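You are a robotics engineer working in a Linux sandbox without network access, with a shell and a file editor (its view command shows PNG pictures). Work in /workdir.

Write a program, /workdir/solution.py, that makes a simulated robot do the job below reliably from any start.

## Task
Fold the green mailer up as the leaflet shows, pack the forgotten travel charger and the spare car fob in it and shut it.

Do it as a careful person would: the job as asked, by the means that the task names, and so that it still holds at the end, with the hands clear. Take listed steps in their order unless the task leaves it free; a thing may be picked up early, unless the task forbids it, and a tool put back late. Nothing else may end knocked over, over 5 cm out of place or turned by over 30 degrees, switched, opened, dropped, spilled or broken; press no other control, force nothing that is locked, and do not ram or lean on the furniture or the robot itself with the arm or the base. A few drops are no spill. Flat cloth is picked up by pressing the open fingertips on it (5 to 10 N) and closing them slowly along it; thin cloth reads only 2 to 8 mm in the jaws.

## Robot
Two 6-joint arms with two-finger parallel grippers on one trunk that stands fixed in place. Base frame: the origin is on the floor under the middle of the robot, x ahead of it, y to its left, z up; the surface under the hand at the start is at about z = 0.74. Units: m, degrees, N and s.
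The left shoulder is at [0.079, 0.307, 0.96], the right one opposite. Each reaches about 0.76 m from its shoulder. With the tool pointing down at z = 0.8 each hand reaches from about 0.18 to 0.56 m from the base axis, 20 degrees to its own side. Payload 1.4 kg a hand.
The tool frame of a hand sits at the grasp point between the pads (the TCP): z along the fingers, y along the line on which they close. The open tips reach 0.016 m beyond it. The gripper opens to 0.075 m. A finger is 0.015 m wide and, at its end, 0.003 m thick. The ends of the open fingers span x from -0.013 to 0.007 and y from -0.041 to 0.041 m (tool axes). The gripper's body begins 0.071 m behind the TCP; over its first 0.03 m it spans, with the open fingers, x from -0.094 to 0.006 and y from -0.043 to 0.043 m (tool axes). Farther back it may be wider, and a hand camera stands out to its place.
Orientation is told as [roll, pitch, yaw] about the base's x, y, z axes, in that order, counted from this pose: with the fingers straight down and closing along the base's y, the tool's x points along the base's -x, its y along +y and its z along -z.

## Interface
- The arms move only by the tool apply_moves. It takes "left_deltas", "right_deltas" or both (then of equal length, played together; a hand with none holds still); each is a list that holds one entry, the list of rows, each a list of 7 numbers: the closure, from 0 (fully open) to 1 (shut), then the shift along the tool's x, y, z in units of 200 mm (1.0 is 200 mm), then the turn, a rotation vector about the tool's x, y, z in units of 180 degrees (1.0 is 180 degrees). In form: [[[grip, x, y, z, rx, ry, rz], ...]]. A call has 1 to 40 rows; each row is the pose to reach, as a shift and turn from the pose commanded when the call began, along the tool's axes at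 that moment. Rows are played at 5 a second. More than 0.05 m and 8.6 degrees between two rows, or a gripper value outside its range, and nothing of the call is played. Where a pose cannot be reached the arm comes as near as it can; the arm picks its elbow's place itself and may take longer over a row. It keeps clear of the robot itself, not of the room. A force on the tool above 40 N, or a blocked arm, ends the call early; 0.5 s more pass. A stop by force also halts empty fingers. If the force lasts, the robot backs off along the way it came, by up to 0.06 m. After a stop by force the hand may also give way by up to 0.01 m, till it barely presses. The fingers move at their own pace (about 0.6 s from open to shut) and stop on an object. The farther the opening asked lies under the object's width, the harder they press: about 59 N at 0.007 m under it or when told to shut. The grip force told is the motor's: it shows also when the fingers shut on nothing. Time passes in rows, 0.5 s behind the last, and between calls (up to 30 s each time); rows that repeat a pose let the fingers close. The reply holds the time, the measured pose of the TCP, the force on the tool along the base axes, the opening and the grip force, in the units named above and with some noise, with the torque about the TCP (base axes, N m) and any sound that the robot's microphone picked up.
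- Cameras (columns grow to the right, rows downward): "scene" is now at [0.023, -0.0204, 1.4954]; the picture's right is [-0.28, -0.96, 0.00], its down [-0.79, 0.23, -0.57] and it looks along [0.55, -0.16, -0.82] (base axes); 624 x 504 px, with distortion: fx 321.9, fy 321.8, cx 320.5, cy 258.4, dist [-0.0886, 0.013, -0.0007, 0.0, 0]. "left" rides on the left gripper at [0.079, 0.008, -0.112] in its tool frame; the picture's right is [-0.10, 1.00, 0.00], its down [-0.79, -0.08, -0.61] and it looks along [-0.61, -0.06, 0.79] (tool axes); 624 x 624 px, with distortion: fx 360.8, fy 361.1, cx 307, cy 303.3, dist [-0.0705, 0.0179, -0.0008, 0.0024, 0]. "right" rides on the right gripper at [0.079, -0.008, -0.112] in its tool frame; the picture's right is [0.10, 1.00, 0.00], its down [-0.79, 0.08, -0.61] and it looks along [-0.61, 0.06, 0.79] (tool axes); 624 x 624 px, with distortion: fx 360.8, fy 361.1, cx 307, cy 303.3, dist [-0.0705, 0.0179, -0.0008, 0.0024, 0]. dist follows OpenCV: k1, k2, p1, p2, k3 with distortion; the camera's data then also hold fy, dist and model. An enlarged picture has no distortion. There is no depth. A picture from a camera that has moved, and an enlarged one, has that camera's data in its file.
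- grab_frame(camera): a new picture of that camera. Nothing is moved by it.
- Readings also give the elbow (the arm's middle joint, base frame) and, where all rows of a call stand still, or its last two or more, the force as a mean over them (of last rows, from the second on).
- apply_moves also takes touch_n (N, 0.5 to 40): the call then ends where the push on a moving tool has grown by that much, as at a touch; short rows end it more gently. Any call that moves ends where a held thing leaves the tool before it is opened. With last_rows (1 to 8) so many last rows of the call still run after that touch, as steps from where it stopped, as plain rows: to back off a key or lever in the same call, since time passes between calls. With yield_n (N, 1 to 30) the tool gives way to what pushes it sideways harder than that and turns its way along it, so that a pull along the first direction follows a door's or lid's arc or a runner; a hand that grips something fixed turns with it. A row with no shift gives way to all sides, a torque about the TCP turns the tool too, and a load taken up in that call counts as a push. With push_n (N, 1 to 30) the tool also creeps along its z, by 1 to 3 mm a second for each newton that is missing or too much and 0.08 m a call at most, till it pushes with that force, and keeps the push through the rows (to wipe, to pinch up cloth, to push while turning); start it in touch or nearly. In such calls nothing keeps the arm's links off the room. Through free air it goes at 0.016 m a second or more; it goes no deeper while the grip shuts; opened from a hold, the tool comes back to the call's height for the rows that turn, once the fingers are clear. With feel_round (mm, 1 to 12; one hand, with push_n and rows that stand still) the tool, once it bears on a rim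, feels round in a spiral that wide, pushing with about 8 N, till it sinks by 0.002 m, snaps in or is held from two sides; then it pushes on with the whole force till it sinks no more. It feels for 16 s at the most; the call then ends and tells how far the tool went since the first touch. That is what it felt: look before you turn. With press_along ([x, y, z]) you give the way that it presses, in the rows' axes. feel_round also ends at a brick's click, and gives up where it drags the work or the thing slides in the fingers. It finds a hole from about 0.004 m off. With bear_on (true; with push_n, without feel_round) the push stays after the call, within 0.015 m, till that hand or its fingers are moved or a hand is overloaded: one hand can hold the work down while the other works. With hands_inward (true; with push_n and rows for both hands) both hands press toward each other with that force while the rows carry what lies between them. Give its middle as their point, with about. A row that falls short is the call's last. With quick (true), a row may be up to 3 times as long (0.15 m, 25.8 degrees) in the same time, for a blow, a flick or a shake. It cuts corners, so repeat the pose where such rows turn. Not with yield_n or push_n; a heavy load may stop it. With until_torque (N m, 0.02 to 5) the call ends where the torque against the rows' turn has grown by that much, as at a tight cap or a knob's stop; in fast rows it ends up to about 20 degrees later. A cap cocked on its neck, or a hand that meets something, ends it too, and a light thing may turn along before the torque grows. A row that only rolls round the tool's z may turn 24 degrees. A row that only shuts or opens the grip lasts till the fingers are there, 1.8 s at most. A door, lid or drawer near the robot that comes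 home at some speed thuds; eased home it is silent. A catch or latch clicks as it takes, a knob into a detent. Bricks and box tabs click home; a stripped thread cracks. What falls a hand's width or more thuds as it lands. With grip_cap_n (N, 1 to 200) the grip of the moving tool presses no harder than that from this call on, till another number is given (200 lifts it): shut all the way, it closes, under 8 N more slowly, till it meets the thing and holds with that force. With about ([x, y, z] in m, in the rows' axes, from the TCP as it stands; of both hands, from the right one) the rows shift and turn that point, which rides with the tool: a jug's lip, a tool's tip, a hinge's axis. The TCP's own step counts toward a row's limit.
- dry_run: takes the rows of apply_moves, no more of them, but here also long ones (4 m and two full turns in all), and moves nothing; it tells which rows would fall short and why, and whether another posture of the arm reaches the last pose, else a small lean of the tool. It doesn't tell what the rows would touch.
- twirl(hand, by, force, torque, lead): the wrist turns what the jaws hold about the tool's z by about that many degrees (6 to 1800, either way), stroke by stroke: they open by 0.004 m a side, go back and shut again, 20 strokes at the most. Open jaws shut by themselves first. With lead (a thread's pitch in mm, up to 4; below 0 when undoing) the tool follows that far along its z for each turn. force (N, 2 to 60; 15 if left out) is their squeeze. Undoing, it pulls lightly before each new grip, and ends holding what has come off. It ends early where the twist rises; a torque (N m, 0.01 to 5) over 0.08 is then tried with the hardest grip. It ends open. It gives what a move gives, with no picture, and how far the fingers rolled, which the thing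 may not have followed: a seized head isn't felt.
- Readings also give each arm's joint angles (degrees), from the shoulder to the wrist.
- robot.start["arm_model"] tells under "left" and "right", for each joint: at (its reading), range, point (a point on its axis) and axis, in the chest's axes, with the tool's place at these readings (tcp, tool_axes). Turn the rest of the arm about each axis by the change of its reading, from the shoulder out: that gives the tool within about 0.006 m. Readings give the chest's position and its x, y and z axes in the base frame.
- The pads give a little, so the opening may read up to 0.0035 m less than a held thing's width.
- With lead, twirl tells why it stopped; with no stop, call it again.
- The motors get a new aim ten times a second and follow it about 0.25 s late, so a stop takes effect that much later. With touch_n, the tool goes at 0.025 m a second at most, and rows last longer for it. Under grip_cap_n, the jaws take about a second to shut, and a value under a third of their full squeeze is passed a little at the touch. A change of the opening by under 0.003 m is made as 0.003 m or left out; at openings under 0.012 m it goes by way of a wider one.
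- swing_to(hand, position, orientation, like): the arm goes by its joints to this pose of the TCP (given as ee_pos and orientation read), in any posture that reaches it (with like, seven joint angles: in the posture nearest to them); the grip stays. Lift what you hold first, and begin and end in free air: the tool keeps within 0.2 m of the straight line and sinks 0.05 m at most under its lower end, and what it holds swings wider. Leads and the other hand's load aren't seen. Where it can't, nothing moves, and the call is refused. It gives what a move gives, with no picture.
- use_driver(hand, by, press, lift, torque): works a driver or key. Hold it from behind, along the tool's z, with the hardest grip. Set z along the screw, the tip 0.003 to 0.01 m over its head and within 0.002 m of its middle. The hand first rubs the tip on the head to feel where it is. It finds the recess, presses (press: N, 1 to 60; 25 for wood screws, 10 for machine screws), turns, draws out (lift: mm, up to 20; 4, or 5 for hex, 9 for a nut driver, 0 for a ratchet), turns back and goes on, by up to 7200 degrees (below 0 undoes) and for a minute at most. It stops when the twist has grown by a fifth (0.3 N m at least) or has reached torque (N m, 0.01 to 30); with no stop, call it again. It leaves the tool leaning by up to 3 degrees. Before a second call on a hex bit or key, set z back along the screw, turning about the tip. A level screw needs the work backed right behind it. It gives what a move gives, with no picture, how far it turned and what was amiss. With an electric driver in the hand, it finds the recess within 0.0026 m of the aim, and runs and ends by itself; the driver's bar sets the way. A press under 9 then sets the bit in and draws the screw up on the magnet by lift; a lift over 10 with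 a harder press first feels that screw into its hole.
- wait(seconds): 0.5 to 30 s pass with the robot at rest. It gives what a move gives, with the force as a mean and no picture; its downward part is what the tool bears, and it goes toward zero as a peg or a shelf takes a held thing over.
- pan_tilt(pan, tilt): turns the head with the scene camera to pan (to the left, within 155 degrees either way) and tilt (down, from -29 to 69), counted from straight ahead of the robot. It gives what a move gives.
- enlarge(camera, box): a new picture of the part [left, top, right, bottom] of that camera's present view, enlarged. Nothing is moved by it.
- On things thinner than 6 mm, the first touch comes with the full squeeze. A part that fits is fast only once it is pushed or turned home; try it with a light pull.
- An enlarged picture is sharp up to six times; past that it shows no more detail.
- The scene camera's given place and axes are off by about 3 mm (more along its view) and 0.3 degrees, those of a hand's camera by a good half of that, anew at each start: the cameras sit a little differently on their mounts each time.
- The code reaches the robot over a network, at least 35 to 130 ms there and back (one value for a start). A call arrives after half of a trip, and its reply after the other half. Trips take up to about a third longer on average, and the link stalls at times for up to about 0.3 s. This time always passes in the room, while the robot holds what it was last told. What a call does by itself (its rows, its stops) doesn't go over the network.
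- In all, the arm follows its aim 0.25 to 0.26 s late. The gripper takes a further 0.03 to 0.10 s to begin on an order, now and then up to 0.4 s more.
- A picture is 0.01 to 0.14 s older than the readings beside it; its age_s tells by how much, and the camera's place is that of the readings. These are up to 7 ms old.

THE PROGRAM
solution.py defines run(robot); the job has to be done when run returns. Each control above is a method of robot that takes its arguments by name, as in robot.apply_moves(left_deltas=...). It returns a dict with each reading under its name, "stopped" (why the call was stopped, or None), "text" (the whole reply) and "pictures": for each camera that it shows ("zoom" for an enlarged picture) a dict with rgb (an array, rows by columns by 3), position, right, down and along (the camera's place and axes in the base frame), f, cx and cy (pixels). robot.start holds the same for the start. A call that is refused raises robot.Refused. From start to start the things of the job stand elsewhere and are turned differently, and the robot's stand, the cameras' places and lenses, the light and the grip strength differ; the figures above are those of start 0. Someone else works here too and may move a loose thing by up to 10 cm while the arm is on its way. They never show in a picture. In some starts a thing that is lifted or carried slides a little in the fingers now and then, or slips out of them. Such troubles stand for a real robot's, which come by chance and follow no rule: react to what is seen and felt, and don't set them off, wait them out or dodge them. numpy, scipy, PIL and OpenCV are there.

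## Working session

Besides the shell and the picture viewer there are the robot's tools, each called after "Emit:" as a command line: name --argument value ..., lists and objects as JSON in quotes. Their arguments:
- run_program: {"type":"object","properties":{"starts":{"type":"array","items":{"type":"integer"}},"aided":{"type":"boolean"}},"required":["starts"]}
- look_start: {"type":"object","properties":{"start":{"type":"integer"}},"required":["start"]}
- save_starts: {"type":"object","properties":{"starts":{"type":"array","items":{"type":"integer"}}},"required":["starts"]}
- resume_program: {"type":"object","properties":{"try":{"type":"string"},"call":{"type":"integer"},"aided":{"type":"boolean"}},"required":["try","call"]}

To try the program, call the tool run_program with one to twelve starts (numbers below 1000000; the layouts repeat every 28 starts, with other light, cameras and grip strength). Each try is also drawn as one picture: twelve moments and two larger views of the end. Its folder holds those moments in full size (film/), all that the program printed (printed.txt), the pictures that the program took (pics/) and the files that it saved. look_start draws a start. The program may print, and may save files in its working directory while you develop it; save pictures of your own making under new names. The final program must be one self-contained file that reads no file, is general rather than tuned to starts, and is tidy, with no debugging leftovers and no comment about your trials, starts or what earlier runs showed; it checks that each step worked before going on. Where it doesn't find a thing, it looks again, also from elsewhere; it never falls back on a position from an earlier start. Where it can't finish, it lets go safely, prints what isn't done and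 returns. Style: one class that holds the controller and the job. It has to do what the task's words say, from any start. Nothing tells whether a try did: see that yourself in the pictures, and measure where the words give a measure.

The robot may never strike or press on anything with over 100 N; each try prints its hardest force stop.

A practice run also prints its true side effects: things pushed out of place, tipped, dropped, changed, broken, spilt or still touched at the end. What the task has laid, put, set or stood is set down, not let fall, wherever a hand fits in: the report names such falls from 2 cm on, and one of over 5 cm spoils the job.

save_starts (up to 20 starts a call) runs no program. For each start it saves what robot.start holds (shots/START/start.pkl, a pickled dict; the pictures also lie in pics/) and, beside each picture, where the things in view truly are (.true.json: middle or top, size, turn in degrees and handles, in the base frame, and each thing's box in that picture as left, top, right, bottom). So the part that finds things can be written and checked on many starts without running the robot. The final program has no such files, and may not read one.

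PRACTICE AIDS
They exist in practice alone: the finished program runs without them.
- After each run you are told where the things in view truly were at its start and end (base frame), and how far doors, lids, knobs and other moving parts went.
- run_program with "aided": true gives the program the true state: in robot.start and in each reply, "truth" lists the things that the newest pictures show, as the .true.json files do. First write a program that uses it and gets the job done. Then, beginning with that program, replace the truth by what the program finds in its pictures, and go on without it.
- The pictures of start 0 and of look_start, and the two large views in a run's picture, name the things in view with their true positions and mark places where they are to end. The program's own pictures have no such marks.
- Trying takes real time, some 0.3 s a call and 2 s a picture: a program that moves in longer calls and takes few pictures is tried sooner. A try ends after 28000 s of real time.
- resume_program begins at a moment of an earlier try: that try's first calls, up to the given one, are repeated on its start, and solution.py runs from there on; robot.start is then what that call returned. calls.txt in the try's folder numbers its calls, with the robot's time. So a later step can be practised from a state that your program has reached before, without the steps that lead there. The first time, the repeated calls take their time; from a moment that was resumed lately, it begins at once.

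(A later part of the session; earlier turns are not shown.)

```bash
cd /workdir; ls runs; for r in 026 033 034 037 038 040 041 044 048; do echo "=== $r"; cat runs/${r}*/solution.py; done; cat dev/lib.py
```

```text
003_start1
004_start1
005_start1
006_start4
007_start4
008_start4
009_start4
010_start4
011_start4
012_start4
013_start4
014_start4
015_start4
016_start4
017_start4
018_start4
019_start4
020_start4
021_start4
022_start4
023_start4
024_start4
025_start4
026_start26
027_start26
028_start26
029_start26
030_start26
031_start26
032_start26
033_start26
034_start26
035_start26
036_start26
037_start26
038_start26
039_start26
040_start26
041_start26
042_start26
043_start26
044_start26
045_start26
046_start26
047_start26
048_start26
=== 026
import sys; sys.path.insert(0,'/workdir/dev')
from prim import *
def body(b):
    if not b.fake: b.calibrate()
    drag(b,(.38,.04,-180))
    b.zoom(b.oB,.3)
run=main(body,26)
if __name__=='__main__':
    os.chdir('/tmp'); run(Fake(26))
=== 033
import sys; sys.path.insert(0,'/workdir/dev')
from prim import *
def body(b):
    b.fix()
    b.go(left=[((25,-100,70),tool(0,10,-90),0)],right=[((0,250,80),tool(0,10,90),0)])
    need(b,pry(b,'left',(0,-116),-90,0,top=23),'pry'); b.grab('scene'); b.fix(); b.expect(F=12)
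    need(b,pry(b,'right',(0,296),90,0),'pry'); b.grab('scene'); b.fix(); b.expect(T=12)
    back_wall(b); b.grab('scene'); b.fix(); need(b,b.ang['B']>70,'back')
    front_wall(b); b.grab('scene'); b.fix(); need(b,b.ang['F']>70,'front')
    turn(b,(.39,0,-90)); b.zoom(b.oB+A(0,0,.05),.25)
run=main(body,26,('026',22))
if __name__=='__main__':
    os.chdir('/tmp'); run(Fake(26))
=== 034
import sys; sys.path.insert(0,'/workdir/dev')
from prim import *
def body(b):
    b.fix()
    sgo(b,'left',[((230,-70,150),tool(-45,sig=30),1)])
    ears(b,'left'); b.zoom(b.oB+A(0,0,.05),.2)
run=main(body,26,('033',70))
if __name__=='__main__':
    os.chdir('/tmp'); run(Fake(26))
=== 037
import sys; sys.path.insert(0,'/workdir/dev')
from prim import *
def body(b):
    b.fix(); h='left'; zoom=lambda: b.zoom(b.oB+A(0,.07,.05),.12)
    b.go(right=[lidW(84,F=(0,0,-5),lid=-4)],v=.06); b.say('held'); b.expect(B=84,L=-4); b.fix()
    G=side_up(b,h,lidW(84,F=(0,0,-5),lid=-4),35); b.expect(LO=90,LT=45,LI=45)
    b.go(right=[lidW(92,F=(0,-2,-7),lid=-6)],v=.06); b.say('upright'); b.expect(B=90)
    G([((90,46,44),52,12,75,1.1),((90,57,55),52,8,75,1.3)],v=.06); b.say('202',[h])
    G([((90,68,66),52,4,55,1.5)],v=.06); b.say('224',[h]); b.expect(LO=90,LT=90,LI=90); b.grab(h)
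    G([((90,80,78),52,0,32,1.5)],v=.06); b.say('248',[h])
    G([((90,90,90),52,0,9,0)],v=.06); b.say('270',[h])
    b.smooth=0; W=rollW((90,90,90),52,0,9,sig=35); sgo(b,h,[(W[0],W[1],1,W[3])]); b.say('squeeze',[h]); print(b.last[h+'_grip_width']); b.grab(h)
    sgo(b,h,[(W[0],W[1],.3,W[3])]*2+[(W[0]+70*Z,W[1],.3,W[3])]); b.say('off',[h]); zoom()
run=main(body,26,('036',86))
if __name__=='__main__':
    os.chdir('/tmp'); run(Fake(26))
=== 038
import sys; sys.path.insert(0,'/workdir/dev')
from prim import *
def body(b):
    h='left'; zoom=lambda: b.zoom(b.oB+A(0,.07,.05),.12)
    W=rollW((90,90,90),52,0,9,sig=35)
    for cap in (18,30,200):
        sgo(b,h,[(W[0],W[1],1,W[3])],grip_cap_n=cap); b.say('squeeze',[h]); print(b.last[h+'_grip_width'],b.last[h+'_grip_force'])
    b.grab(h)
    b.go(right=[lidW(84,0,lid=-2,dv=0)]*2+[lidW(84,0,back=85),((230,20,170),tool(0,sig=45),0)],v=.15); b.say('released'); zoom()
    sgo(b,h,[(W[0],W[1],.5,W[3])]*2+[(W[0]+70*Z,W[1],.5,W[3]),((200,0,150),W[1],.5)]); b.say('off',[h]); zoom()
run=main(body,26,('037',99))
if __name__=='__main__':
    os.chdir('/tmp'); run(Fake(26))
=== 040
import sys; sys.path.insert(0,'/workdir/dev')
from prim import *
def body(b):
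    h='left'; zoom=lambda: b.zoom(b.oB+A(0,.07,.05),.12)
    P,R=b.true(h); print(P)
    for cap,N in ((10,8),(10,16),(10,26),(16,34)):
        b.go(left=[(P-A(0,0,4),R,1,None,(0,0,-N))],grip_cap_n=cap,v=.1); b.say('push%d'%N,[h]); print(b.last[h+'_grip_width'],b.last[h+'_grip_force'])
        if b.true(h)[0][2]<6: break
    b.go(left=[(P,R,.5)]*2+[(P+70*Z,R,.5),((-200,-20,150),R,.5)]); b.say('off',[h]); zoom()
run=main(body,26,('038',103))
if __name__=='__main__':
    os.chdir('/tmp'); run(Fake(26))
=== 041
import sys; sys.path.insert(0,'/workdir/dev')
from prim import *
def body(b):
    b.fix(); h='right'; zoom=lambda: b.zoom(b.oB+A(0,0,.05),.14)
    P,R=b.true('left'); W0=(P,R,1,None,(0,0,-3))
    b.go(left=[W0],grip_cap_n=200)
    b.go(right=[lidW(86,0)]*2+[lidW(86,0,back=100),((230,80,120),tool(-90,60,0),1)],v=.15); b.say('released'); b.fix()
    ears(b,h); zoom(); b.fix(); P,R=b.true('left'); W0=(P,R,1,None,(0,0,-3))
    G=side_up(b,h,W0,35); P,R=roll_in(b,h,G)
    W=(P,R,.5); W2=(W0[0],W0[1],.5); b.go(right=[W]*2+[(P+70*Z,R,.5),((200,-20,150),R,.5)],left=[W2]*2+[(W2[0]+70*Z,W2[1],.5),((-200,-20,150),W2[1],.5)],grip_cap_n=200); b.say('off'); zoom()
run=main(body,26,('040',106))
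if __name__=='__main__':
    os.chdir('/tmp'); run(Fake(26))
=== 044
import sys; sys.path.insert(0,'/workdir/dev')
from prim import *
def body(b):
    zoom=lambda: b.zoom(b.oB+A(0,0,.08),.16); h='right'; G=lambda p,**k:b.go(**{h:p},**k); Q=A(31,4,0); R2=tool(-90,sig=30); g=1-46/75
    print(b.true(h)[0]); need(b,np.linalg.norm(b.true(h)[0]-Q-40*Z)<10,'state')
    G([(Q+10*Z,R2,1,None,(0,0,-2))],v=.06); b.say('down',[h])
    G([(Q+10*Z,R2,g)]*2+[(Q+A(0,-5,110),R2,g),(A(SG[h]*230,-10,170),tool(90-SG[h]*90,sig=30),g)],v=.15); b.say('packed',[h])
    zoom(); b.fix()
    corner(b,'right'); b.fix(); wing(b,'left'); corner(b,'left')
    sgo(b,'right',[cornerW(.3)]*2+[cornerW(.3,back=90)]); b.fix(); wing(b,'right'); zoom()
    tuck(b,'left'); zoom()
run=main(body,26,('042',142))
if __name__=='__main__':
    os.chdir('/tmp'); run(Fake(26))
=== 048
import sys; sys.path.insert(0,'/workdir/dev')
from prim import *
def body(b):
    shut(b,'left')
run=main(body,26,('044',165))
if __name__=='__main__':
    os.chdir('/tmp'); run(Fake(26))
import numpy as np, cv2, pickle, time, os
from scipy.spatial.transform import Rotation as Rot, Slerp
R0=np.diag([-1.,1,-1])
def rpy(r,p,y): return Rot.from_euler('xyz',[r,p,y],degrees=True).as_matrix()@R0
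def torpy(R): return Rot.from_matrix(R@R0).as_euler('xyz',degrees=True)
def rv(v): return Rot.from_rotvec(v).as_matrix()
def logR(R): return Rot.from_matrix(R).as_rotvec()
def rx(a): return rv([np.radians(a),0,0])
def ry(a): return rv([0,np.radians(a),0])
def rz(a): return rv([0,0,np.radians(a)])
A=lambda *a: np.array(a,float)
np.set_printoptions(precision=4,suppress=True,linewidth=200)
class Bot:
    def __init__(s,robot,cmd=None):
        s.r=robot; s.last=robot.start; s.log=[]; s.t0=time.time(); s.n=0
        s.cmd={h:[*s.pose(h),0.0 if s.last[h+'_grip_width']>0.05 else 1.0] for h in('left','right')}
        if cmd: s.cmd=cmd
    def pose(s,h): return np.array(s.last[h+'_ee_pos']),rpy(*s.last[h+'_orientation'])
    def call(s,name,**kw):
        r=getattr(s.r,name)(**kw); s.n+=1
        if 'left_ee_pos' in r: s.last=r
        s.log.append(dict(n=s.n,name=name,kw=kw,r=r,state={k:v for k,v in s.last.items() if k not in('pictures',)},cmd={h:[np.copy(x) for x in c] for h,c in s.cmd.items()},wall=time.time()-s.t0))
        return r
    def save(s): pickle.dump(s.log,open('log.pkl','wb'))
    def interp(s,paths,v,w):
        n=max(len(p) for p in paths.values()); out={h:[] for h in paths}; cur={h:s.cmd[h] for h in paths}
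        for i in range(n):
            nx={}
            for h,p in paths.items():
                q=list(p[min(i,len(p)-1)]); q+= [None]*(3-len(q))
                nx[h]=[cur[h][j] if q[j] is None else q[j] for j in range(3)]
            k=max(max(np.linalg.norm(nx[h][0]-cur[h][0])/(v/5),np.degrees(np.linalg.norm(logR(cur[h][1].T@nx[h][1])))/(w/5)) for h in paths)
            k=max(1,int(np.ceil(k-1e-6)))
            for h in paths:
                d=logR(cur[h][1].T@nx[h][1])
                for j in range(1,k+1): out[h].append([cur[h][0]+(nx[h][0]-cur[h][0])*j/k,cur[h][1]@rv(d*j/k),cur[h][2]+(nx[h][2]-cur[h][2])*j/k if getattr(s,'smooth',0) else nx[h][2]])
            cur=nx
        return out
    def move(s,left=None,right=None,v=0.15,w=40,**kw):
        paths={h:p for h,p in(('left',left),('right',right)) if p}
        rows=s.interp(paths,v,w); n=len(next(iter(rows.values())))
        for i in range(0,n,40):
            a={}
            for h in paths:
                p0,Rr,_=s.cmd[h]
                a[h+'_deltas']=[[[float(g),*map(float,Rr.T@(p-p0)/0.2),*map(float,logR(Rr.T@R)/np.pi)] for p,R,g in rows[h][i:i+40]]]
                s.cmd[h]=rows[h][i:i+40][-1]
            r=s.call('apply_moves',**a,**kw)
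            if r['stopped']:
                print('  STOP',r['stopped'])
                for h in paths: s.cmd[h]=[*s.pose(h),s.cmd[h][2]]
                break
        return r
    def rep(s,tag,hands=('left','right')):
        for h in hands:
            p,R=s.pose(h); c=s.cmd[h]
            print(f"[{s.n} t={s.last['t']} w={time.time()-s.t0:.0f}] {tag} {h[0]} p",np.round(p*1000,1),'err',np.round((p-c[0])*1000,1),np.round(np.degrees(logR(R@c[1].T)),1),'F',s.last[h+'_ft_force'],'g',s.last[h+'_grip_width'])
    def grab(s,cam): 
        r=s.call('grab_frame',camera=cam); s.truth=r.get('truth'); return r['pictures'][cam]
    def zoom(s,P,half,cam=None):
        c=cam or s.scene; x,y=project(c,np.array(P))
        h=half*c['f']/((np.array(P)-c['position'])@c['along'])
        box=[int(max(0,x-h*1.24)),int(max(0,y-h)),int(min(624,x+h*1.24)),int(min(504,y+h))]
        r=s.call('enlarge',camera='scene',box=box); s.truth=r.get('truth'); return r['pictures']['zoom']
def project(c,P):
    d=P-np.array(c['position']); z=d@c['along']; x=d@c['right']/z; y=d@c['down']/z
    if 'dist' in c:
        k1,k2,p1,p2,k3=c['dist']; r2=x*x+y*y; k=1+k1*r2+k2*r2*r2+k3*r2**3
        x,y=x*k+2*p1*x*y+p2*(r2+2*x*x),y*k+p1*(r2+2*y*y)+2*p2*x*y
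    return np.stack([c['cx']+c['f']*x,c['cy']+c.get('fy',c['f'])*y],-1)
```

```bash
cd /workdir; for r in 035 036 042; do echo "=== $r"; cat runs/${r}*/solution.py; done; for r in 033 034 036 037 041 044 048; do echo "=== $r"; cat runs/${r}*/printed.txt; done; ls runs/048*; head -c 600 runs/048*/calls.txt
```

```text
=== 035
import sys; sys.path.insert(0,'/workdir/dev')
from prim import *
def body(b):
    b.fix(); h='left'; zoom=lambda: b.zoom(b.oB+A(0,.07,.05),.12)
    G=side_up(b,h); zoom(); b.expect(LO=90,LT=45,LI=45)
    G([((90,46,44),52,12,75,1.1),((90,57,55),52,8,75,1.3)],v=.06); b.say('202',[h]); zoom()
    G([((90,68,66),52,4,55,1.5)],v=.06); b.say('224',[h]); b.expect(LO=90,LT=90,LI=90)
    G([((90,80,78),52,0,32,1.5)],v=.06); b.say('248',[h]); zoom()
    G([((90,90,90),52,0,9,0)],v=.06); b.say('270',[h])
    b.smooth=0; W=rollW((90,90,90),52,0,9); sgo(b,h,[(W[0],W[1],1,W[3])]*2); b.say('squeeze',[h]); print(b.last[h+'_grip_width']); b.grab(h)
    W2=rollW((90,90,90),52,0,9); sgo(b,h,[(W[0],W[1],.6,W[3])]*2+[(W[0]+70*Z,W[1],.6,W[3])]); b.say('off',[h]); zoom()
run=main(body,26,('034',83))
if __name__=='__main__':
    os.chdir('/tmp'); run(Fake(26))
=== 036
import sys; sys.path.insert(0,'/workdir/dev')
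from prim import *
def body(b):
    b.fix(); h='left'; zoom=lambda: b.zoom(b.oB+A(0,.07,.05),.12)
    b.go(right=[pinchW('right',43,.6)]*2+[pinchW('right',100,.6),((170,10,190),tool(0,sig=45),0),lidW(62,0,back=85,lid=20),lidW(62,0,lid=20)],v=.18); b.say('at lid')
    b.go(right=[lidW(76,lid=4)]*2); b.say('pinched'); print(b.last['right_grip_width'])
    b.go(right=[lidW(80,F=(0,-1,-5)),lidW(90,F=(0,-2,-6),lid=3),lidW(92,F=(0,-3,-6),lid=3,dv=-4)],v=.06); b.say('upright'); b.expect(B=90,L=3); zoom()
    b.fix(); P,R=b.true('right'); W0=(P,R,1,None,(0,-2,-5))
    G=side_up(b,h,W0,38); b.expect(LO=90,LT=45,LI=45)
    G([((90,46,44),52,12,75,1.1),((90,57,55),52,8,75,1.3)],v=.06); b.say('202',[h])
    G([((90,68,66),52,4,55,1.5)],v=.06); b.say('224',[h]); b.expect(LO=90,LT=90,LI=90); b.grab(h)
    G([((90,80,78),52,0,32,1.5)],v=.06); b.say('248',[h])
    G([((90,90,90),52,0,9,0)],v=.06); b.say('270',[h])
    b.smooth=0; W=rollW((90,90,90),52,0,9,sig=38); sgo(b,h,[(W[0],W[1],1,W[3])]*2); b.say('squeeze',[h]); print(b.last[h+'_grip_width']); b.grab(h)
    sgo(b,h,[(W[0],W[1],.3,W[3])]*2+[(W[0]+70*Z,W[1],.3,W[3])]); b.say('off',[h]); zoom()
run=main(body,26,('034',83))
if __name__=='__main__':
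    os.chdir('/tmp'); run(Fake(26))
=== 042
import sys; sys.path.insert(0,'/workdir/dev')
from prim import *
def body(b):
    b.fix(); zoom=lambda: b.zoom(b.oB+A(0,0,.08),.16)
    T={h:b.true(h) for h in H}
    if b.fake: T={h:side(h,((93,8,22),tool(-90,sig=35),1))[:2] for h in H}
    b.go(**{h:[(*T[h],1)] for h in H},grip_cap_n=200)
    b.go(**{h:[(*T[h],.55)]*2+[(T[h][0]+75*Z,T[h][1],.55),((SG[h]*230,-20,170),T[h][1],.55)] for h in H}); b.say('off'); b.grab('scene'); b.fix()
    c=A(.384,.519,0),A(.504,-.335,0)
    for h,p,yaw,w in(('left',c[0],21,42),('right',c[1],76,36)): pack(b,h,b.RB.T@(p-b.oB)*A(1000,1000,0),yaw-np.degrees(b.B[2]),w)
    zoom(); b.fix()
    corner(b,'right'); b.fix(); wing(b,'left'); corner(b,'left')
    sgo(b,'right',[cornerW(.3)]*2+[cornerW(.3,back=90)]); b.fix(); wing(b,'right'); zoom()
    tuck(b,'left'); zoom()
run=main(body,26,('041',128))
if __name__=='__main__':
    os.chdir('/tmp'); run(Fake(26))
=== 033
[27 t30 w9] edge l[1,-114,0] e[1,1,0] F[1,-1,2] | box[0,2]0 
  press [   3.5 -118.6   -3.4] [  3.9 -42.5  -1.3] 0.0746 0.0
  grip [   3.8 -118.4   -3.5] [  4.1 -44.3  -1.5] 0.0726 6.6
[30 t39 w34] roll l[2,-39,0] e[1,0,-3] F[0,-1,27] | box[0,2]0 F32
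  roll [   1.3 -105.    27.7] [  1.9 -39.9   0.2] 0.0691 12.0
[31 t40 w37] let go l[5,-45,19] e[4,-2,-4] F[-1,3,-1] | box[0,2]0 F11
[35 t44 w44] edge r[0,294,0] e[0,-1,0] F[0,0,2] | box[0,-4]0 F11
  press [  1.2 297.6  -3.3] [  2.4 221.6  -1.6] 0.0746 0.1
  grip [  2.7 297.1  -3.9] [  3.5 225.3  -2.1] 0.0704 7.8
[38 t53 w68] roll r[3,220,-1] e[3,-1,-4] F[0,0,26] | box[0,-4]0 F11 T32
  roll [  2.1 282.2  29.6] [  2.9 220.4  -0.3] 0.0672 10.1
[39 t55 w72] let go r[3,226,21] e[3,1,-2] F[-2,0,0] | box[0,-4]0 F11 T12
[43 t62 w85] hold l[3,-31,2] e[3,-1,-1] F[-1,0,13] r[0,310,60] e[0,0,0] F[0,-1,0] | box[0,0]0 F11 T12
[45 t64 w91] land r[-1,311,0] e[-1,1,-2] F[2,-1,3] | box[0,0]0 F11 T12
[46 t66 w95] under r[-2,288,3] e[-2,8,-2] F[1,4,1] | box[0,0]0 F11 L1 T14
[47 t68 w101] p2 l[3,-32,2] e[3,-2,-1] F[-1,-1,15] r[1,195,70] e[1,5,-8] F[-1,4,-3] | box[0,-1]0 B21 F11 L12 T12
[48 t70 w108] p3 l[3,-32,2] e[3,-2,-1] F[0,1,14] r[0,37,162] e[0,1,-1] F[-3,1,-1] | box[0,-1]0 B91 F11 L10 T12
[49 t74 w116] in l[3,-32,2] e[3,-2,-1] F[0,1,15] r[-1,107,21] e[-1,-1,2] F[0,1,1] | box[0,-1]0 B37 F11 L2 T12
[50 t76 w124] p4 l[3,-32,2] e[3,-2,-1] F[0,0,14] r[4,24,31] e[4,10,0] F[2,7,5] | box[0,-1]0 B137 F11 L2 LBE-4 RBE-4 T12
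[51 t85 w144] held l[3,-32,2] e[3,-2,-1] F[0,0,15] r[4,24,31] e[4,9,0] F[1,7,6] | box[0,-1]0 B138 F11 L2 LBE-6 RBE-6 T12
[52 t87 w150] back l[3,-32,2] e[3,-2,-1] F[1,-1,15] r[-1,88,43] e[-1,0,0] F[0,1,1] | box[0,-1]0 B79 F11 L2 LBE-1 RBE-1 T12
[56 t95 w164] hold l[20,-140,59] e[0,0,-1] F[0,0,0] r[22,13,9] e[2,-2,6] F[2,2,17] | box[0,-3]0 B78 F11 L2 LBE-1 RBE-1
[58 t97 w170] land l[26,-139,2] e[1,-1,-1] F[0,-3,3] | box[0,-3]0 B78 F11 L2 LBE-1 RBE-1
[59 t99 w173] under l[24,-118,3] e[-1,-8,-2] F[0,-5,1] | box[0,-3]0 B78 F12 L2 LBE-1 RBE-1
[60 t100 w178] p1 l[24,-102,34] e[-1,-8,-8] F[-2,-5,-2] r[22,13,9] e[2,-2,6] F[3,0,17] | box[0,-3]0 B78 F41 L2 LBE-1 RBE-1
[61 t102 w181] p2 l[23,-61,52] e[-2,-2,-3] F[-1,-3,-1] r[22,13,9] e[2,-2,6] F[2,1,16] | box[0,-2]0 B78 F91 L2 LBE-1 RBE-1
[62 t103 w185] p3 l[26,-20,36] e[1,-7,4] F[-1,-7,7] r[22,13,9] e[2,-2,6] F[3,1,17] | box[0,-2]0 B78 F140 L2 LBE-1 LFE-9 RBE-1 RFE-9
[63 t112 w204] held l[26,-19,35] e[1,-6,2] F[1,-7,7] r[21,13,9] e[1,-2,6] F[3,1,17] | box[0,-2]0 B78 F142 L2 LBE-1 LFE-15 RBE-1 RFE-15
[64 t114 w211] back l[25,-89,44] e[0,1,0] F[1,1,1] r[22,13,9] e[2,-2,6] F[3,1,18] | box[0,-2]0 B78 F84 L2 LBE-1 RBE-1
[67 t119 w223] pinch l[40,-260,198] e[0,0,-2] F[1,0,0] r[30,-57,45] e[0,0,3] F[1,-1,0] | box[2,6]0 B76 F90 L2 LBE-1 RBE-1
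0.0022
[68 t124 w240] turned l[40,-260,198] e[0,0,-2] F[1,-1,0] r[50,66,46] e[-2,-2,2] F[0,0,0] | box[-7,47]88 tilt1 B71 F88 L2 LBE-1 RBE-1
[ 0.391  -0.007  -1.5708]
=== 034
[73 t128 w13] at l[-123,-76,22] e[0,1,0] F[0,1,1] | box[0,0]0 tilt1 B71 F88 L2 LBE-1 RBE-1
[74 t130 w17] 90 l[-101,-31,19] e[-3,-11,-3] F[-3,-4,1] | box[8,8]-2 tilt1 B71 F89 LBE-1 LFE66 LO1 RBE-1
[75 t131 w21] 140 l[-64,-33,19] e[-1,-3,-3] F[-1,1,2] | box[7,4]-2 tilt1 B71 F90 LBE-1 LFE160 LO1 RBE-1
[76 t136 w32] held l[-64,-33,19] e[-1,-4,-3] F[-1,1,0] | box[7,3]-1 tilt1 B71 F90 LBE-1 LFE160 LO1 RBE-1
[77 t141 w43] back l[-199,60,60] e[1,0,0] F[1,-3,0] | box[5,1]-1 tilt1 B71 F89 LBE-1 LFE94
[78 t142 w47] at l[-125,84,22] e[-2,2,0] F[0,1,0] | box[5,1]-1 tilt1 B71 F89 LBE-1 LFE94
[79 t144 w51] 90 l[-100,29,20] e[-2,4,-2] F[-2,2,-2] | box[4,-6]0 tilt1 B79 F91 LBE76 LFE94
[80 t145 w56] 140 l[-63,42,28] e[0,7,6] F[0,-1,1] | box[5,-3]-1 tilt1 B64 F90 L2 LBE145 LFE94
[81 t151 w68] held l[-62,42,28] e[0,7,6] F[-1,0,2] | box[5,-3]-1 tilt1 B64 F90 L2 LBE145 LFE94
[82 t153 w75] back l[-172,31,58] e[1,-3,-4] F[1,-1,-1] | box[4,-2]-1 tilt1 B64 F90 LBE84 LFE94
=== 036
[85 t157 w6] at lid r[73,97,114] e[-1,0,2] F[1,0,1] | box[0,0]0 B64 L2 LBE84 LFE94 T12
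[86 t159 w10] pinched r[75,83,114] e[1,0,-3] F[0,0,0] | box[0,-1]0 B75 L4 LBE84 LFE93 T6
0.0022
[87 t161 w16] upright r[74,44,117] e[0,-3,-3] F[0,4,6] | box[0,-7]0 B92 L2 LBE84 LFE93 T5
[89 t162 w22] tilt l[-256,1,41] e[-1,1,1] F[0,1,1] r[83,54,121] e[0,3,3] F[0,-1,2] | box[0,-1]0 tilt4 B92 F84 L3 RO2 RT1 T5
[90 t164 w28] under l[-221,0,4] e[-3,0,-2] F[-3,1,-2] | box[1,-1]0 tilt4 B92 L3 LBE84 LFE93 RO2 RT1 T5
[91 t166 w31] down l[-221,0,4] e[-3,0,-2] F[-1,0,-1] r[76,50,117] e[2,-1,0] F[1,3,6] | box[2,-3]0 B92 L2 LBE84 LFE93 LI3 LO5 LT3 RT1 T5
[92 t168 w38] up55 l[-141,0,110] e[-1,0,-3] F[-1,2,-1] | box[3,-4]0 B91 L3 LBE88 LFE93 LI7 LO61 LT7 T5
[93 t169 w44] up88 l[-108,18,77] e[-62,18,-16] F[-10,1,3] r[104,65,116] e[30,14,-1] F[15,1,11] | box[33,14]0 B92 L4 LBE88 LFE93 LI38 LO31 LT41 LW-2 RW6 T5
[94 t171 w49] 202 l[-40,6,64] e[2,6,10] F[-1,-3,6] | box[14,2]1 B91 F88 L4 LBE89 LFE119 LI34 LO85 LT73 LW-1 RW3 T5
[95 t172 w53] 224 l[-35,17,58] e[17,17,22] F[0,-1,7] | box[14,2]1 B91 F90 L4 LBE89 LFE125 LI38 LO88 LT70 LW-1 RW3 T5
[97 t173 w58] 248 l[-46,20,56] e[23,20,34] F[-1,-5,12] | box[13,3]0 B91 F90 L4 LBE90 LFE126 LI42 LO89 LT67 LW-1 RW2 T5
[98 t173 w60] 270 l[-58,24,55] e[29,24,38] F[-3,-5,13] | box[12,5]-1 B91 F90 L4 LBE90 LFE126 LI42 LO89 LT68 LW-1 T5
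[99 t179 w75] squeeze l[-59,25,54] e[28,25,37] F[0,-4,11] | box[12,5]-1 B91 F91 L4 LBE90 LFE123 LI45 LO89 LT67 LW-1 T5
0.0506
[101 t182 w86] off l[-87,-1,85] e[0,-1,-2] F[0,0,0] | box[11,2]0 B91 F84 L4 LBE89 LFE94 LI34 LO75 LT58 LW-2 T5
=== 037
[88 t160 w6] held r[75,79,114] e[1,6,-5] F[0,2,5] | box[0,0]0 B78 L2 LBE84 LFE93 T5
[89 t161 w10] tilt l[-255,1,41] e[0,1,1] F[0,1,1] r[84,74,117] e[1,1,-3] F[0,2,0] | box[1,-8]0 tilt3 B77 L2 LBE84 RO2 T5
[90 t163 w16] under l[-223,0,4] e[-5,0,-2] F[-4,2,1] | box[2,-7]0 tilt3 B77 L2 LBE84 LFE93 LO1 RO2 T5
[91 t164 w19] down l[-223,0,3] e[-5,0,-3] F[-2,1,1] r[79,74,114] e[5,0,-5] F[2,2,4] | box[4,-9]0 B76 L3 LBE84 LFE93 LI2 LO4 LT3 T5
[92 t166 w27] up55 l[-141,1,111] e[-1,1,-2] F[-1,1,-1] | box[4,-9]0 B76 L3 LBE84 LFE93 LI7 LO60 LT8 T5
[93 t168 w34] up88 l[-49,1,94] e[-3,1,1] F[-1,-2,2] r[79,74,113] e[5,0,-5] F[0,0,1] | box[5,-9]0 B76 F84 L3 LBE97 LFE103 LI14 LO92 LT48 T5
[94 t169 w39] upright l[-49,1,94] e[-3,1,1] F[-1,-1,1] r[79,60,115] e[5,1,-5] F[3,3,7] | box[5,-9]0 B83 F84 L3 LBE100 LFE101 LI13 LO91 LT49 T5
[95 t171 w44] 202 l[-45,2,57] e[-4,2,3] F[-1,-2,4] | box[4,-9]0 B83 F84 L3 LBE98 LFE100 LI28 LO91 LT82 T5
[96 t172 w48] 224 l[-53,2,38] e[-2,2,2] F[-2,-1,2] | box[4,-9]0 B84 F84 L2 LBE89 LFE90 LI47 LO88 LT88 T5
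[98 t173 w53] 248 l[-68,3,25] e[1,3,3] F[-1,-2,3] | box[4,-9]0 B84 F84 L2 LBE90 LFE90 LI61 LO89 LT89 T5
[99 t174 w56] 270 l[-76,5,24] e[12,5,7] F[1,1,3] | box[4,-9]0 B84 F84 L2 LBE89 LFE89 LI64 LO89 LT89 T5
[100 t175 w61] squeeze l[-81,5,22] e[7,5,6] F[-1,-1,3] | box[4,-9]0 B84 F84 L2 LBE89 LFE89 LI77 LO89 LT88 T5
0.0218
[102 t177 w70] off l[-88,-1,83] e[0,-1,-3] F[0,-1,0] | box[3,-9]-1 B84 F84 L1 LBE85 LFE88 LI45 LO64 LT60 T5
=== 041
[109 t185 w21] released l[-95,16,23] e[1,3,3] F[-1,0,5] r[230,79,120] e[0,-1,0] F[-2,-4,0] | box[0,0]0 B86 F88 LBE90 LFE90 LI99 LO90 LT81 RW-1
[110 t187 w26] at r[123,78,23] e[0,0,1] F[1,-1,1] | box[0,0]0 B87 LBE90 LFE90 LI99 LO90 LT81 RW-1
[111 t188 w32] 90 r[99,22,20] e[0,0,-2] F[2,1,0] | box[-1,-2]0 B87 LBE90 LFE90 LI99 LO90 LT82 RBE86 RW-1
[112 t190 w37] 140 r[63,35,25] e[0,5,3] F[1,-1,0] | box[-1,-1]0 B87 LBE90 LFE90 LI99 LO90 LT82 RBE147 RW-1
[113 t195 w56] held r[63,35,25] e[0,5,3] F[1,-1,0] | box[-1,-1]0 B87 LBE90 LFE90 LI99 LO90 LT82 RBE147 RW-1
[114 t200 w71] back r[190,-60,89] e[0,0,-1] F[0,-1,0] | box[-1,-1]0 B87 F88 LBE90 LFE90 LI99 LO90 LT82
[115 t201 w77] at r[122,-76,24] e[-1,3,2] F[0,-1,1] | box[-1,-1]0 B87 F88 LBE90 LFE90 LI99 LO90 LT82
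[116 t203 w83] 90 r[101,-29,21] e[2,-7,-1] F[1,-2,0] | box[-1,0]0 B87 LBE90 LFE90 LI99 LO90 LT81 RBE86 RFE80
[117 t204 w88] 140 r[66,-32,22] e[-1,-5,0] F[1,0,0] | box[-1,0]0 B87 F89 LBE90 LFE90 LI99 LO90 LT81 RBE86 RFE145
[118 t210 w105] held r[66,-32,22] e[-1,-5,0] F[1,0,0] | box[-1,0]0 B87 F89 LBE90 LFE90 LI99 LO90 LT81 RBE86 RFE145
[119 t214 w118] back r[230,-20,60] e[0,0,0] F[1,2,0] | box[-1,0]0 B87 F89 LBE90 LFE90 LI99 LO90 LT81
[121 t215 w125] tilt l[-95,16,23] e[1,1,1] F[0,1,3] r[254,0,42] e[-1,0,2] F[-1,-2,1] | box[0,-1]0 tilt3 B87 F89 LBE90 LFE90 LI99 LO90 LT81
[122 t217 w131] under r[221,0,4] e[3,0,-2] F[-1,-2,1] | box[-1,0]0 tilt3 B87 F89 LBE90 LFE90 LI99 LO90 LT81 RI1 RO2 RT1
[123 t218 w134] down l[-94,15,23] e[0,0,1] F[0,1,3] r[221,0,4] e[3,0,-2] F[1,0,0] | box[-1,0]0 B87 F89 LBE90 LFE90 LI99 LO90 LT81 RI3 RO6 RT3
[124 t220 w142] up55 r[141,1,112] e[1,1,-1] F[2,4,-2] | box[-1,0]0 B87 LBE90 LFE90 LI99 LO90 LT82 RBE86 RFE87 RI6 RO62 RT7 RW-1
[125 t222 w148] up88 l[-95,15,23] e[-1,0,0] F[1,0,4] r[51,0,92] e[5,0,-1] F[2,0,3] | box[-1,0]0 B87 LBE90 LFE90 LI99 LO90 LT81 RBE90 RFE90 RI13 RO90 RT57 RW-1
[126 t224 w157] 248 r[67,4,26] e[-1,4,4] F[-3,1,2] | box[0,-1]0 B88 F89 LBE90 LFE90 LI99 LO90 LT81 RBE90 RFE90 RI59 RO90 RT99
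[127 t225 w161] squeeze r[82,6,27] e[-6,6,10] F[-2,0,4] | box[-3,2]1 B86 LBE90 LFE90 LI99 LO90 LT81 RBE90 RFE90 RI109 RO90 RT71
0.0086
  !! heard: click, click
[128 t227 w172] seat r[87,7,24] e[1,-4,-1] F[-1,-1,17] | box[-3,2]1 B88 LBE90 LFE90 LI99 LO90 LT81 RBE90 RFE90 RI99 RO90 RT81
0.0093
stopped in row 2 (right hand): the force on the tool passed its limit at 40 N (the readings are from after the stop); the commanded pose is now the measured one
[129 t228 w176] FAIL l[-98,15,21] e[102,35,-129] F[1,1,1] r[97,-5,11] e[-103,15,-139] F[1,0,2] | box[-3,1]1 B89 LBE90 LFE90 LI99 LO90 LT81 RBE90 RFE90 RI98 RO90 RT81
=== 044
[29.9154  3.5669 41.3816]
[144 t262 w4] down r[32,4,14] e[1,0,4] F[1,-2,3] | box[0,0]0 B89 F89 L1 LI98 LO90 LT81 RFE90 RI98 RO90 RT81 T10
[145 t266 w9] packed r[229,-11,171] e[-1,-1,1] F[0,-2,-1] | box[0,0]0 B89 F89 L1 LI98 LO90 LT81 RFE90 RI98 RO90 RT81 T10
[148 t270 w14] corner r[58,59,166] e[0,1,2] F[0,-1,7] | box[0,-2]0 B89 F89 LO90 LT81 RFE90 RI98 RO90 RT81 RW-1 T3
0.0022
[149 t273 w25] at l[-122,76,131] e[-1,-1,-3] F[-1,3,0] | box[0,0]0 B89 LFE90 LI98 LO90 LT81 RI98 RO90 RT81 RW-1 T2
[150 t276 w35] bent l[-48,42,140] e[0,9,6] F[-1,-1,1] r[58,60,166] e[0,3,2] F[0,1,6] | box[0,-1]0 B90 LFE90 LI98 LO90 LT81 LW164 RI98 RO90 RT81 RW-1 T2
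[152 t284 w59] back l[-173,21,164] e[0,-1,0] F[1,-4,-1] r[58,60,166] e[0,3,2] F[1,-1,7] | box[0,0]0 B90 LI98 LO90 LT81 LW95 RFE90 RI98 RO90 RT81 RW-1 T2
[154 t290 w72] corner l[-59,59,162] e[-1,2,-2] F[0,0,6] | box[0,-1]0 B90 LI99 LO90 LT81 LW95 RFE90 RI98 RO90 RT81 RW-1 T2
0.0022
[156 t295 w90] at r[122,78,131] e[1,1,-3] F[1,1,0] | box[0,0]0 B90 LI99 LO90 LT81 LW95 RFE90 RI98 RO90 RT81 RW-1 T2
[157 t298 w101] bent l[-59,58,162] e[-1,1,-2] F[0,1,6] r[48,42,141] e[0,10,7] F[0,1,-1] | box[-1,-2]-1 B90 F89 LI99 LT81 LW95 RFE90 RI98 RO90 RT81 RW162 T2
[159 t306 w123] back l[-59,59,162] e[-1,1,-2] F[0,1,6] r[174,22,165] e[1,0,1] F[-1,-3,0] | box[-1,-2]0 B90 LFE90 LI99 LO90 LT81 LW95 RI98 RO90 RT81 RW94 T2
[161 t309 w129] tuck l[-55,59,198] e[0,2,-4] F[1,2,4] | box[-1,-3]0 B90 L-1 LI99 LO90 LT81 LW95 RFE90 RI98 RO90 RT81 RW94 T5
[162 t311 w136] rolled l[-55,56,184] e[0,-1,0] F[1,0,7] | box[-3,-5]-2 tilt9 L4 LFE90 LI99 LO90 LT81 LW95 RFE90 RI98 RO90 RT81 RW94 T78
[164 t319 w153] let go l[-118,22,216] e[0,1,0] F[1,1,0] | box[0,-1]-1 L2 LFE90 LI99 LO90 LT81 LW95 RFE90 RI98 RO90 RT81 RW94 T44
=== 048
[167 t322 w6] over l[2,55,214] e[2,-1,2] F[1,3,1] | box[0,-1]-1 B90 L2 LI99 LO90 LT81 LW95 RFE90 RI98 RO90 RT81 RW94 T44
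[168 t326 w15] L83 l[1,-72,72] e[1,3,2] F[1,0,2] | box[-1,3]-1 F90 L80 LFE90 LI99 LO90 LT81 LW95 RFE90 RI98 RT81 RW94 T54
[170 t335 w32] edge l[0,-95,154] e[0,0,2] F[1,1,1] | box[-1,4]-1 F90 L48 LFE90 LI99 LT81 LW95 RFE90 RI98 RO90 RT81 RW94 T44
[171 t340 w39] stop r[-15,65,48] e[0,2,0] F[1,1,0] | box[-1,2]-2 B91 F90 L48 LI99 LO90 LT81 LW95 RI98 RO90 RT81 RW94 T44
[172 t342 w46] T90 l[-2,-69,108] e[-2,-6,-2] F[1,-2,2] r[-16,67,50] e[-1,3,2] F[0,2,0] | box[-1,4]-2 B91 F90 L48 LI99 LO90 LT81 LW95 RI98 RO90 RT81 RW94 T78
[173 t343 w50] T120 l[-2,-41,92] e[-2,-4,-4] F[2,-1,0] r[-16,67,51] e[-1,4,3] F[1,1,0] | box[-1,5]-2 B91 F90 L45 LFE90 LI99 LT81 LW95 RFE90 RI98 RT81 RW94 T109
[175 t350 w66] off l[0,-91,131] e[0,0,-2] F[3,2,0] r[-16,68,50] e[-1,4,2] F[-1,0,0] | box[-2,5]-3 B91 F90 L48 LI99 LO90 LT81 LW95 RI98 RO90 RT81 RW94 T63
[176 t353 w74] at l[0,-66,142] e[0,1,1] F[0,0,2] | box[-2,4]-3 B91 F90 L48 LI99 LO90 LT81 LW95 RI98 RO90 RT81 RW94 T63
[177 t354 w78] T92 l[0,-58,110] e[0,0,-1] F[0,-1,1] r[-16,67,51] e[-1,4,3] F[0,2,0] | box[-2,5]-3 B91 F90 L53 LI99 LO90 LT81 LW95 RI98 RO90 RT81 RW94 T83
[178 t355 w80] T112 l[0,-45,102] e[0,3,3] F[-1,-3,2] r[-16,67,51] e[-1,3,3] F[-1,4,2] | box[-2,5]-3 B91 F90 L58 LFE90 LI99 LO90 LT81 LW95 RI98 RT81 RW94 T102
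[179 t357 w84] in l[2,-46,80] e[2,7,7] F[0,-3,2] r[-16,67,51] e[-1,4,3] F[0,1,1] | box[-2,5]-3 B90 F90 L67 LFE90 LI99 LT81 LW95 RFE90 RI98 RT81 RW94 T107
[181 t358 w91] off l[-1,-75,76] e[-1,0,-2] F[1,1,0] r[-15,68,51] e[0,3,3] F[1,0,0] | box[-2,4]-3 B90 F90 L68 LFE90 LI99 LO90 LT81 LW95 RI98 RT81 RW94 T104
[182 t360 w96] top l[-1,-12,131] e[-1,-1,0] F[-1,-2,-1] | box[-2,4]-3 B90 F90 L68 LI99 LO90 LT81 LW95 RI98 RO90 RT81 RW94 T104
[183 t363 w103] shut l[-5,-33,70] e[-5,-3,-2] F[-1,-1,10] | box[-3,3]-3 B91 F89 L91 LFE90 LI99 LO90 LT81 LW95 RFE90 RT81 RW94 T88
[185 t373 w123] done l[-201,-1,167] e[-1,-1,-3] F[0,-3,-2] r[199,61,169] e[-1,1,-1] F[-1,2,0] | box[-3,3]-3 B91 L91 LFE90 LI99 LO90 LT81 LW95 RFE90 RI98 RO90 RT81 RW94
[187 t384 w135] later l[-201,-1,168] e[-1,-1,-2] F[2,-1,0] r[199,60,169] e[-1,0,-1] F[0,0,0] | box[-3,3]-3 B91 L91 LFE90 LI99 LO90 LT81 LW95 RFE90 RI98 RO90 RT81 RW94
calls.txt
film
film.png
log.pkl
pics
printed.txt
solution.py
1 0.1 s grab_frame
2 4.3 s apply_moves
3 4.4 s grab_frame
4 4.6 s grab_frame
5 7.2 s apply_moves
6 7.3 s grab_frame
7 7.5 s grab_frame
8 11.0 s apply_moves
9 11.1 s grab_frame
10 11.2 s grab_frame
11 13.7 s apply_moves
12 13.8 s grab_frame
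13 13.9 s grab_frame
14 16.4 s apply_moves
15 16.5 s grab_frame
16 16.7 s grab_frame
17 16.9 s grab_frame
18 18.5 s apply_moves
19 22.5 s apply_moves
20 24.3 s apply_moves
21 24.4 s grab_frame
22 24.5 s enlarge
23 24.6 s grab_frame
24 26.2 s apply_moves
25 27.2 s apply_moves
26 28.4 s apply_moves
27 29.6 s apply_moves
28 31.6 s apply_moves
29 37.2 s apply_mo
```

```bash
cd /workdir; cat > /tmp/x.py <<'E'
import pickle,glob
seen=set()
for f in sorted(glob.glob('runs/*/log.pkl')):
    try: L=pickle.load(open(f,'rb'))
    except Exception as e: print(f,e); continue
    for l in L:
        t=l['r'].get('text','')
        for x in t.split('\n'):
            k=x.split(':')[0][:30]
            if k not in seen:
                seen.add(k); print(f[5:8],l['n'],l['name'],'|',x[:330])
E
python3 /tmp/x.py
```

```text
004 1 pan_tilt | t: 1.2
004 1 pan_tilt | left_ee_pos: [0.3534, 0.4907, 0.9515]
004 1 pan_tilt | left_orientation: [0.8, -0.2, 0.1]
004 1 pan_tilt | left_ft_force: [0.6, 0.3, -0.3]
004 1 pan_tilt | left_torque: [0.01, 0.01, 0.03]
004 1 pan_tilt | left_grip_width: 0.075
004 1 pan_tilt | left_grip_force: 0.0
004 1 pan_tilt | left_joint angles: [-29.2, 25.4, 0.0, 79.9, 74.1, 90.6, -29.2]
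004 1 pan_tilt | left_elbow: [0.1759, 0.3652, 1.199]
004 1 pan_tilt | right_ee_pos: [0.2415, -0.491, 0.9891]
004 1 pan_tilt | right_orientation: [-0.6, 0.2, 0.0]
004 1 pan_tilt | right_ft_force: [-0.5, 0.3, 0.1]
004 1 pan_tilt | right_torque: [0.02, -0.05, 0.03]
004 1 pan_tilt | right_grip_width: 0.075
004 1 pan_tilt | right_grip_force: 0.1
004 1 pan_tilt | right_joint angles: [-39.9, 4.8, 0.0, 97.6, 77.3, 90.6, -39.9]
004 1 pan_tilt | right_elbow: [0.0921, -0.327, 1.2228]
004 1 pan_tilt | chest position: [0.0, -0.0, 0.9599]
004 1 pan_tilt | chest axes: [[1.0, 0.0, 0.0], [0.0, 1.0, 0.0], [0.0, 0.0, 1.0]]
004 1 pan_tilt | head pan, tilt: [-0.1, 49.9]
004 2 grab_frame | taken
004 3 apply_moves | left joints allow a turn about the tool's z of: [120.0, -120.0]
004 3 apply_moves | right joints allow a turn about the tool's z of: [90.0, -150.0]
004 4 apply_moves | left_mean force: [0.92, -0.17, 0.42]
004 4 apply_moves | right_mean force: [1.41, 0.53, 0.58]
004 5 enlarge | 4.92 times; it has an f, cx and cy of its own
004 9 enlarge | 4.90 times; it has an f, cx and cy of its own
004 13 enlarge | 5.04 times; it has an f, cx and cy of its own
004 17 enlarge | 4.97 times; it has an f, cx and cy of its own
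004 19 enlarge | 5.01 times; it has an f, cx and cy of its own
004 20 apply_moves | right hand out of reach, approached as far as the arm can: row 7 (row 7: joint 4 at its end (1 is at the shoulder); short by 0.002 m and 4.0 degrees)
005 5 enlarge | 2.78 times; it has an f, cx and cy of its own
006 7 enlarge | 9.15 times; it has an f, cx and cy of its own
007 29 enlarge | 4.45 times; it has an f, cx and cy of its own
008 12 enlarge | 6.86 times; it has an f, cx and cy of its own
009 11 enlarge | 4.40 times; it has an f, cx and cy of its own
013 12 enlarge | 4.53 times; it has an f, cx and cy of its own
013 20 apply_moves | stops so far: 1, the hardest at 40 N
013 20 apply_moves | stopped in row 5 (left hand): the force on the tool passed its limit at 40 N (the readings are from after the stop); the commanded pose is now the measured one
013 26 enlarge | 3.79 times; it has an f, cx and cy of its own
014 12 enlarge | 4.49 times; it has an f, cx and cy of its own
014 26 enlarge | 3.80 times; it has an f, cx and cy of its own
015 32 enlarge | 3.37 times; it has an f, cx and cy of its own
016 43 enlarge | 3.36 times; it has an f, cx and cy of its own
018 7 enlarge | 3.71 times; it has an f, cx and cy of its own
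023 13 enlarge | 3.31 times; it has an f, cx and cy of its own
024 30 enlarge | 3.33 times; it has an f, cx and cy of its own
026 22 enlarge | 1.85 times; it has an f, cx and cy of its own
027 43 enlarge | 2.60 times; it has an f, cx and cy of its own
027 46 enlarge | 2.66 times; it has an f, cx and cy of its own
030 74 enlarge | 2.09 times; it has an f, cx and cy of its own
033 70 enlarge | 2.10 times; it has an f, cx and cy of its own
034 83 enlarge | 2.65 times; it has an f, cx and cy of its own
035 90 enlarge | 4.48 times; it has an f, cx and cy of its own
036 102 enlarge | 4.51 times; it has an f, cx and cy of its own
040 106 apply_moves | heard: click, click
040 107 apply_moves | left hand out of reach, approached as far as the arm can: row 3 (row 3: the arm would meet the robot's body; short by 0.017 m and 3.0 degrees)
041 129 apply_moves | stopped in row 2 (right hand): the force on the tool passed its limit at 40 N (the readings are from after the stop); the commanded pose is now the measured one
042 142 apply_moves | stopped in row 12 (right hand): the held thing left the tool; the commanded pose is now the measured one
043 144 apply_moves | stopped in row 4 (right hand): the force on the tool passed its limit at 40 N (the readings are from after the stop); the commanded pose is now the measured one
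044 146 enlarge | 3.20 times; it has an f, cx and cy of its own
044 160 enlarge | 3.19 times; it has an f, cx and cy of its own
048 180 enlarge | 3.78 times; it has an f, cx and cy of its own
```

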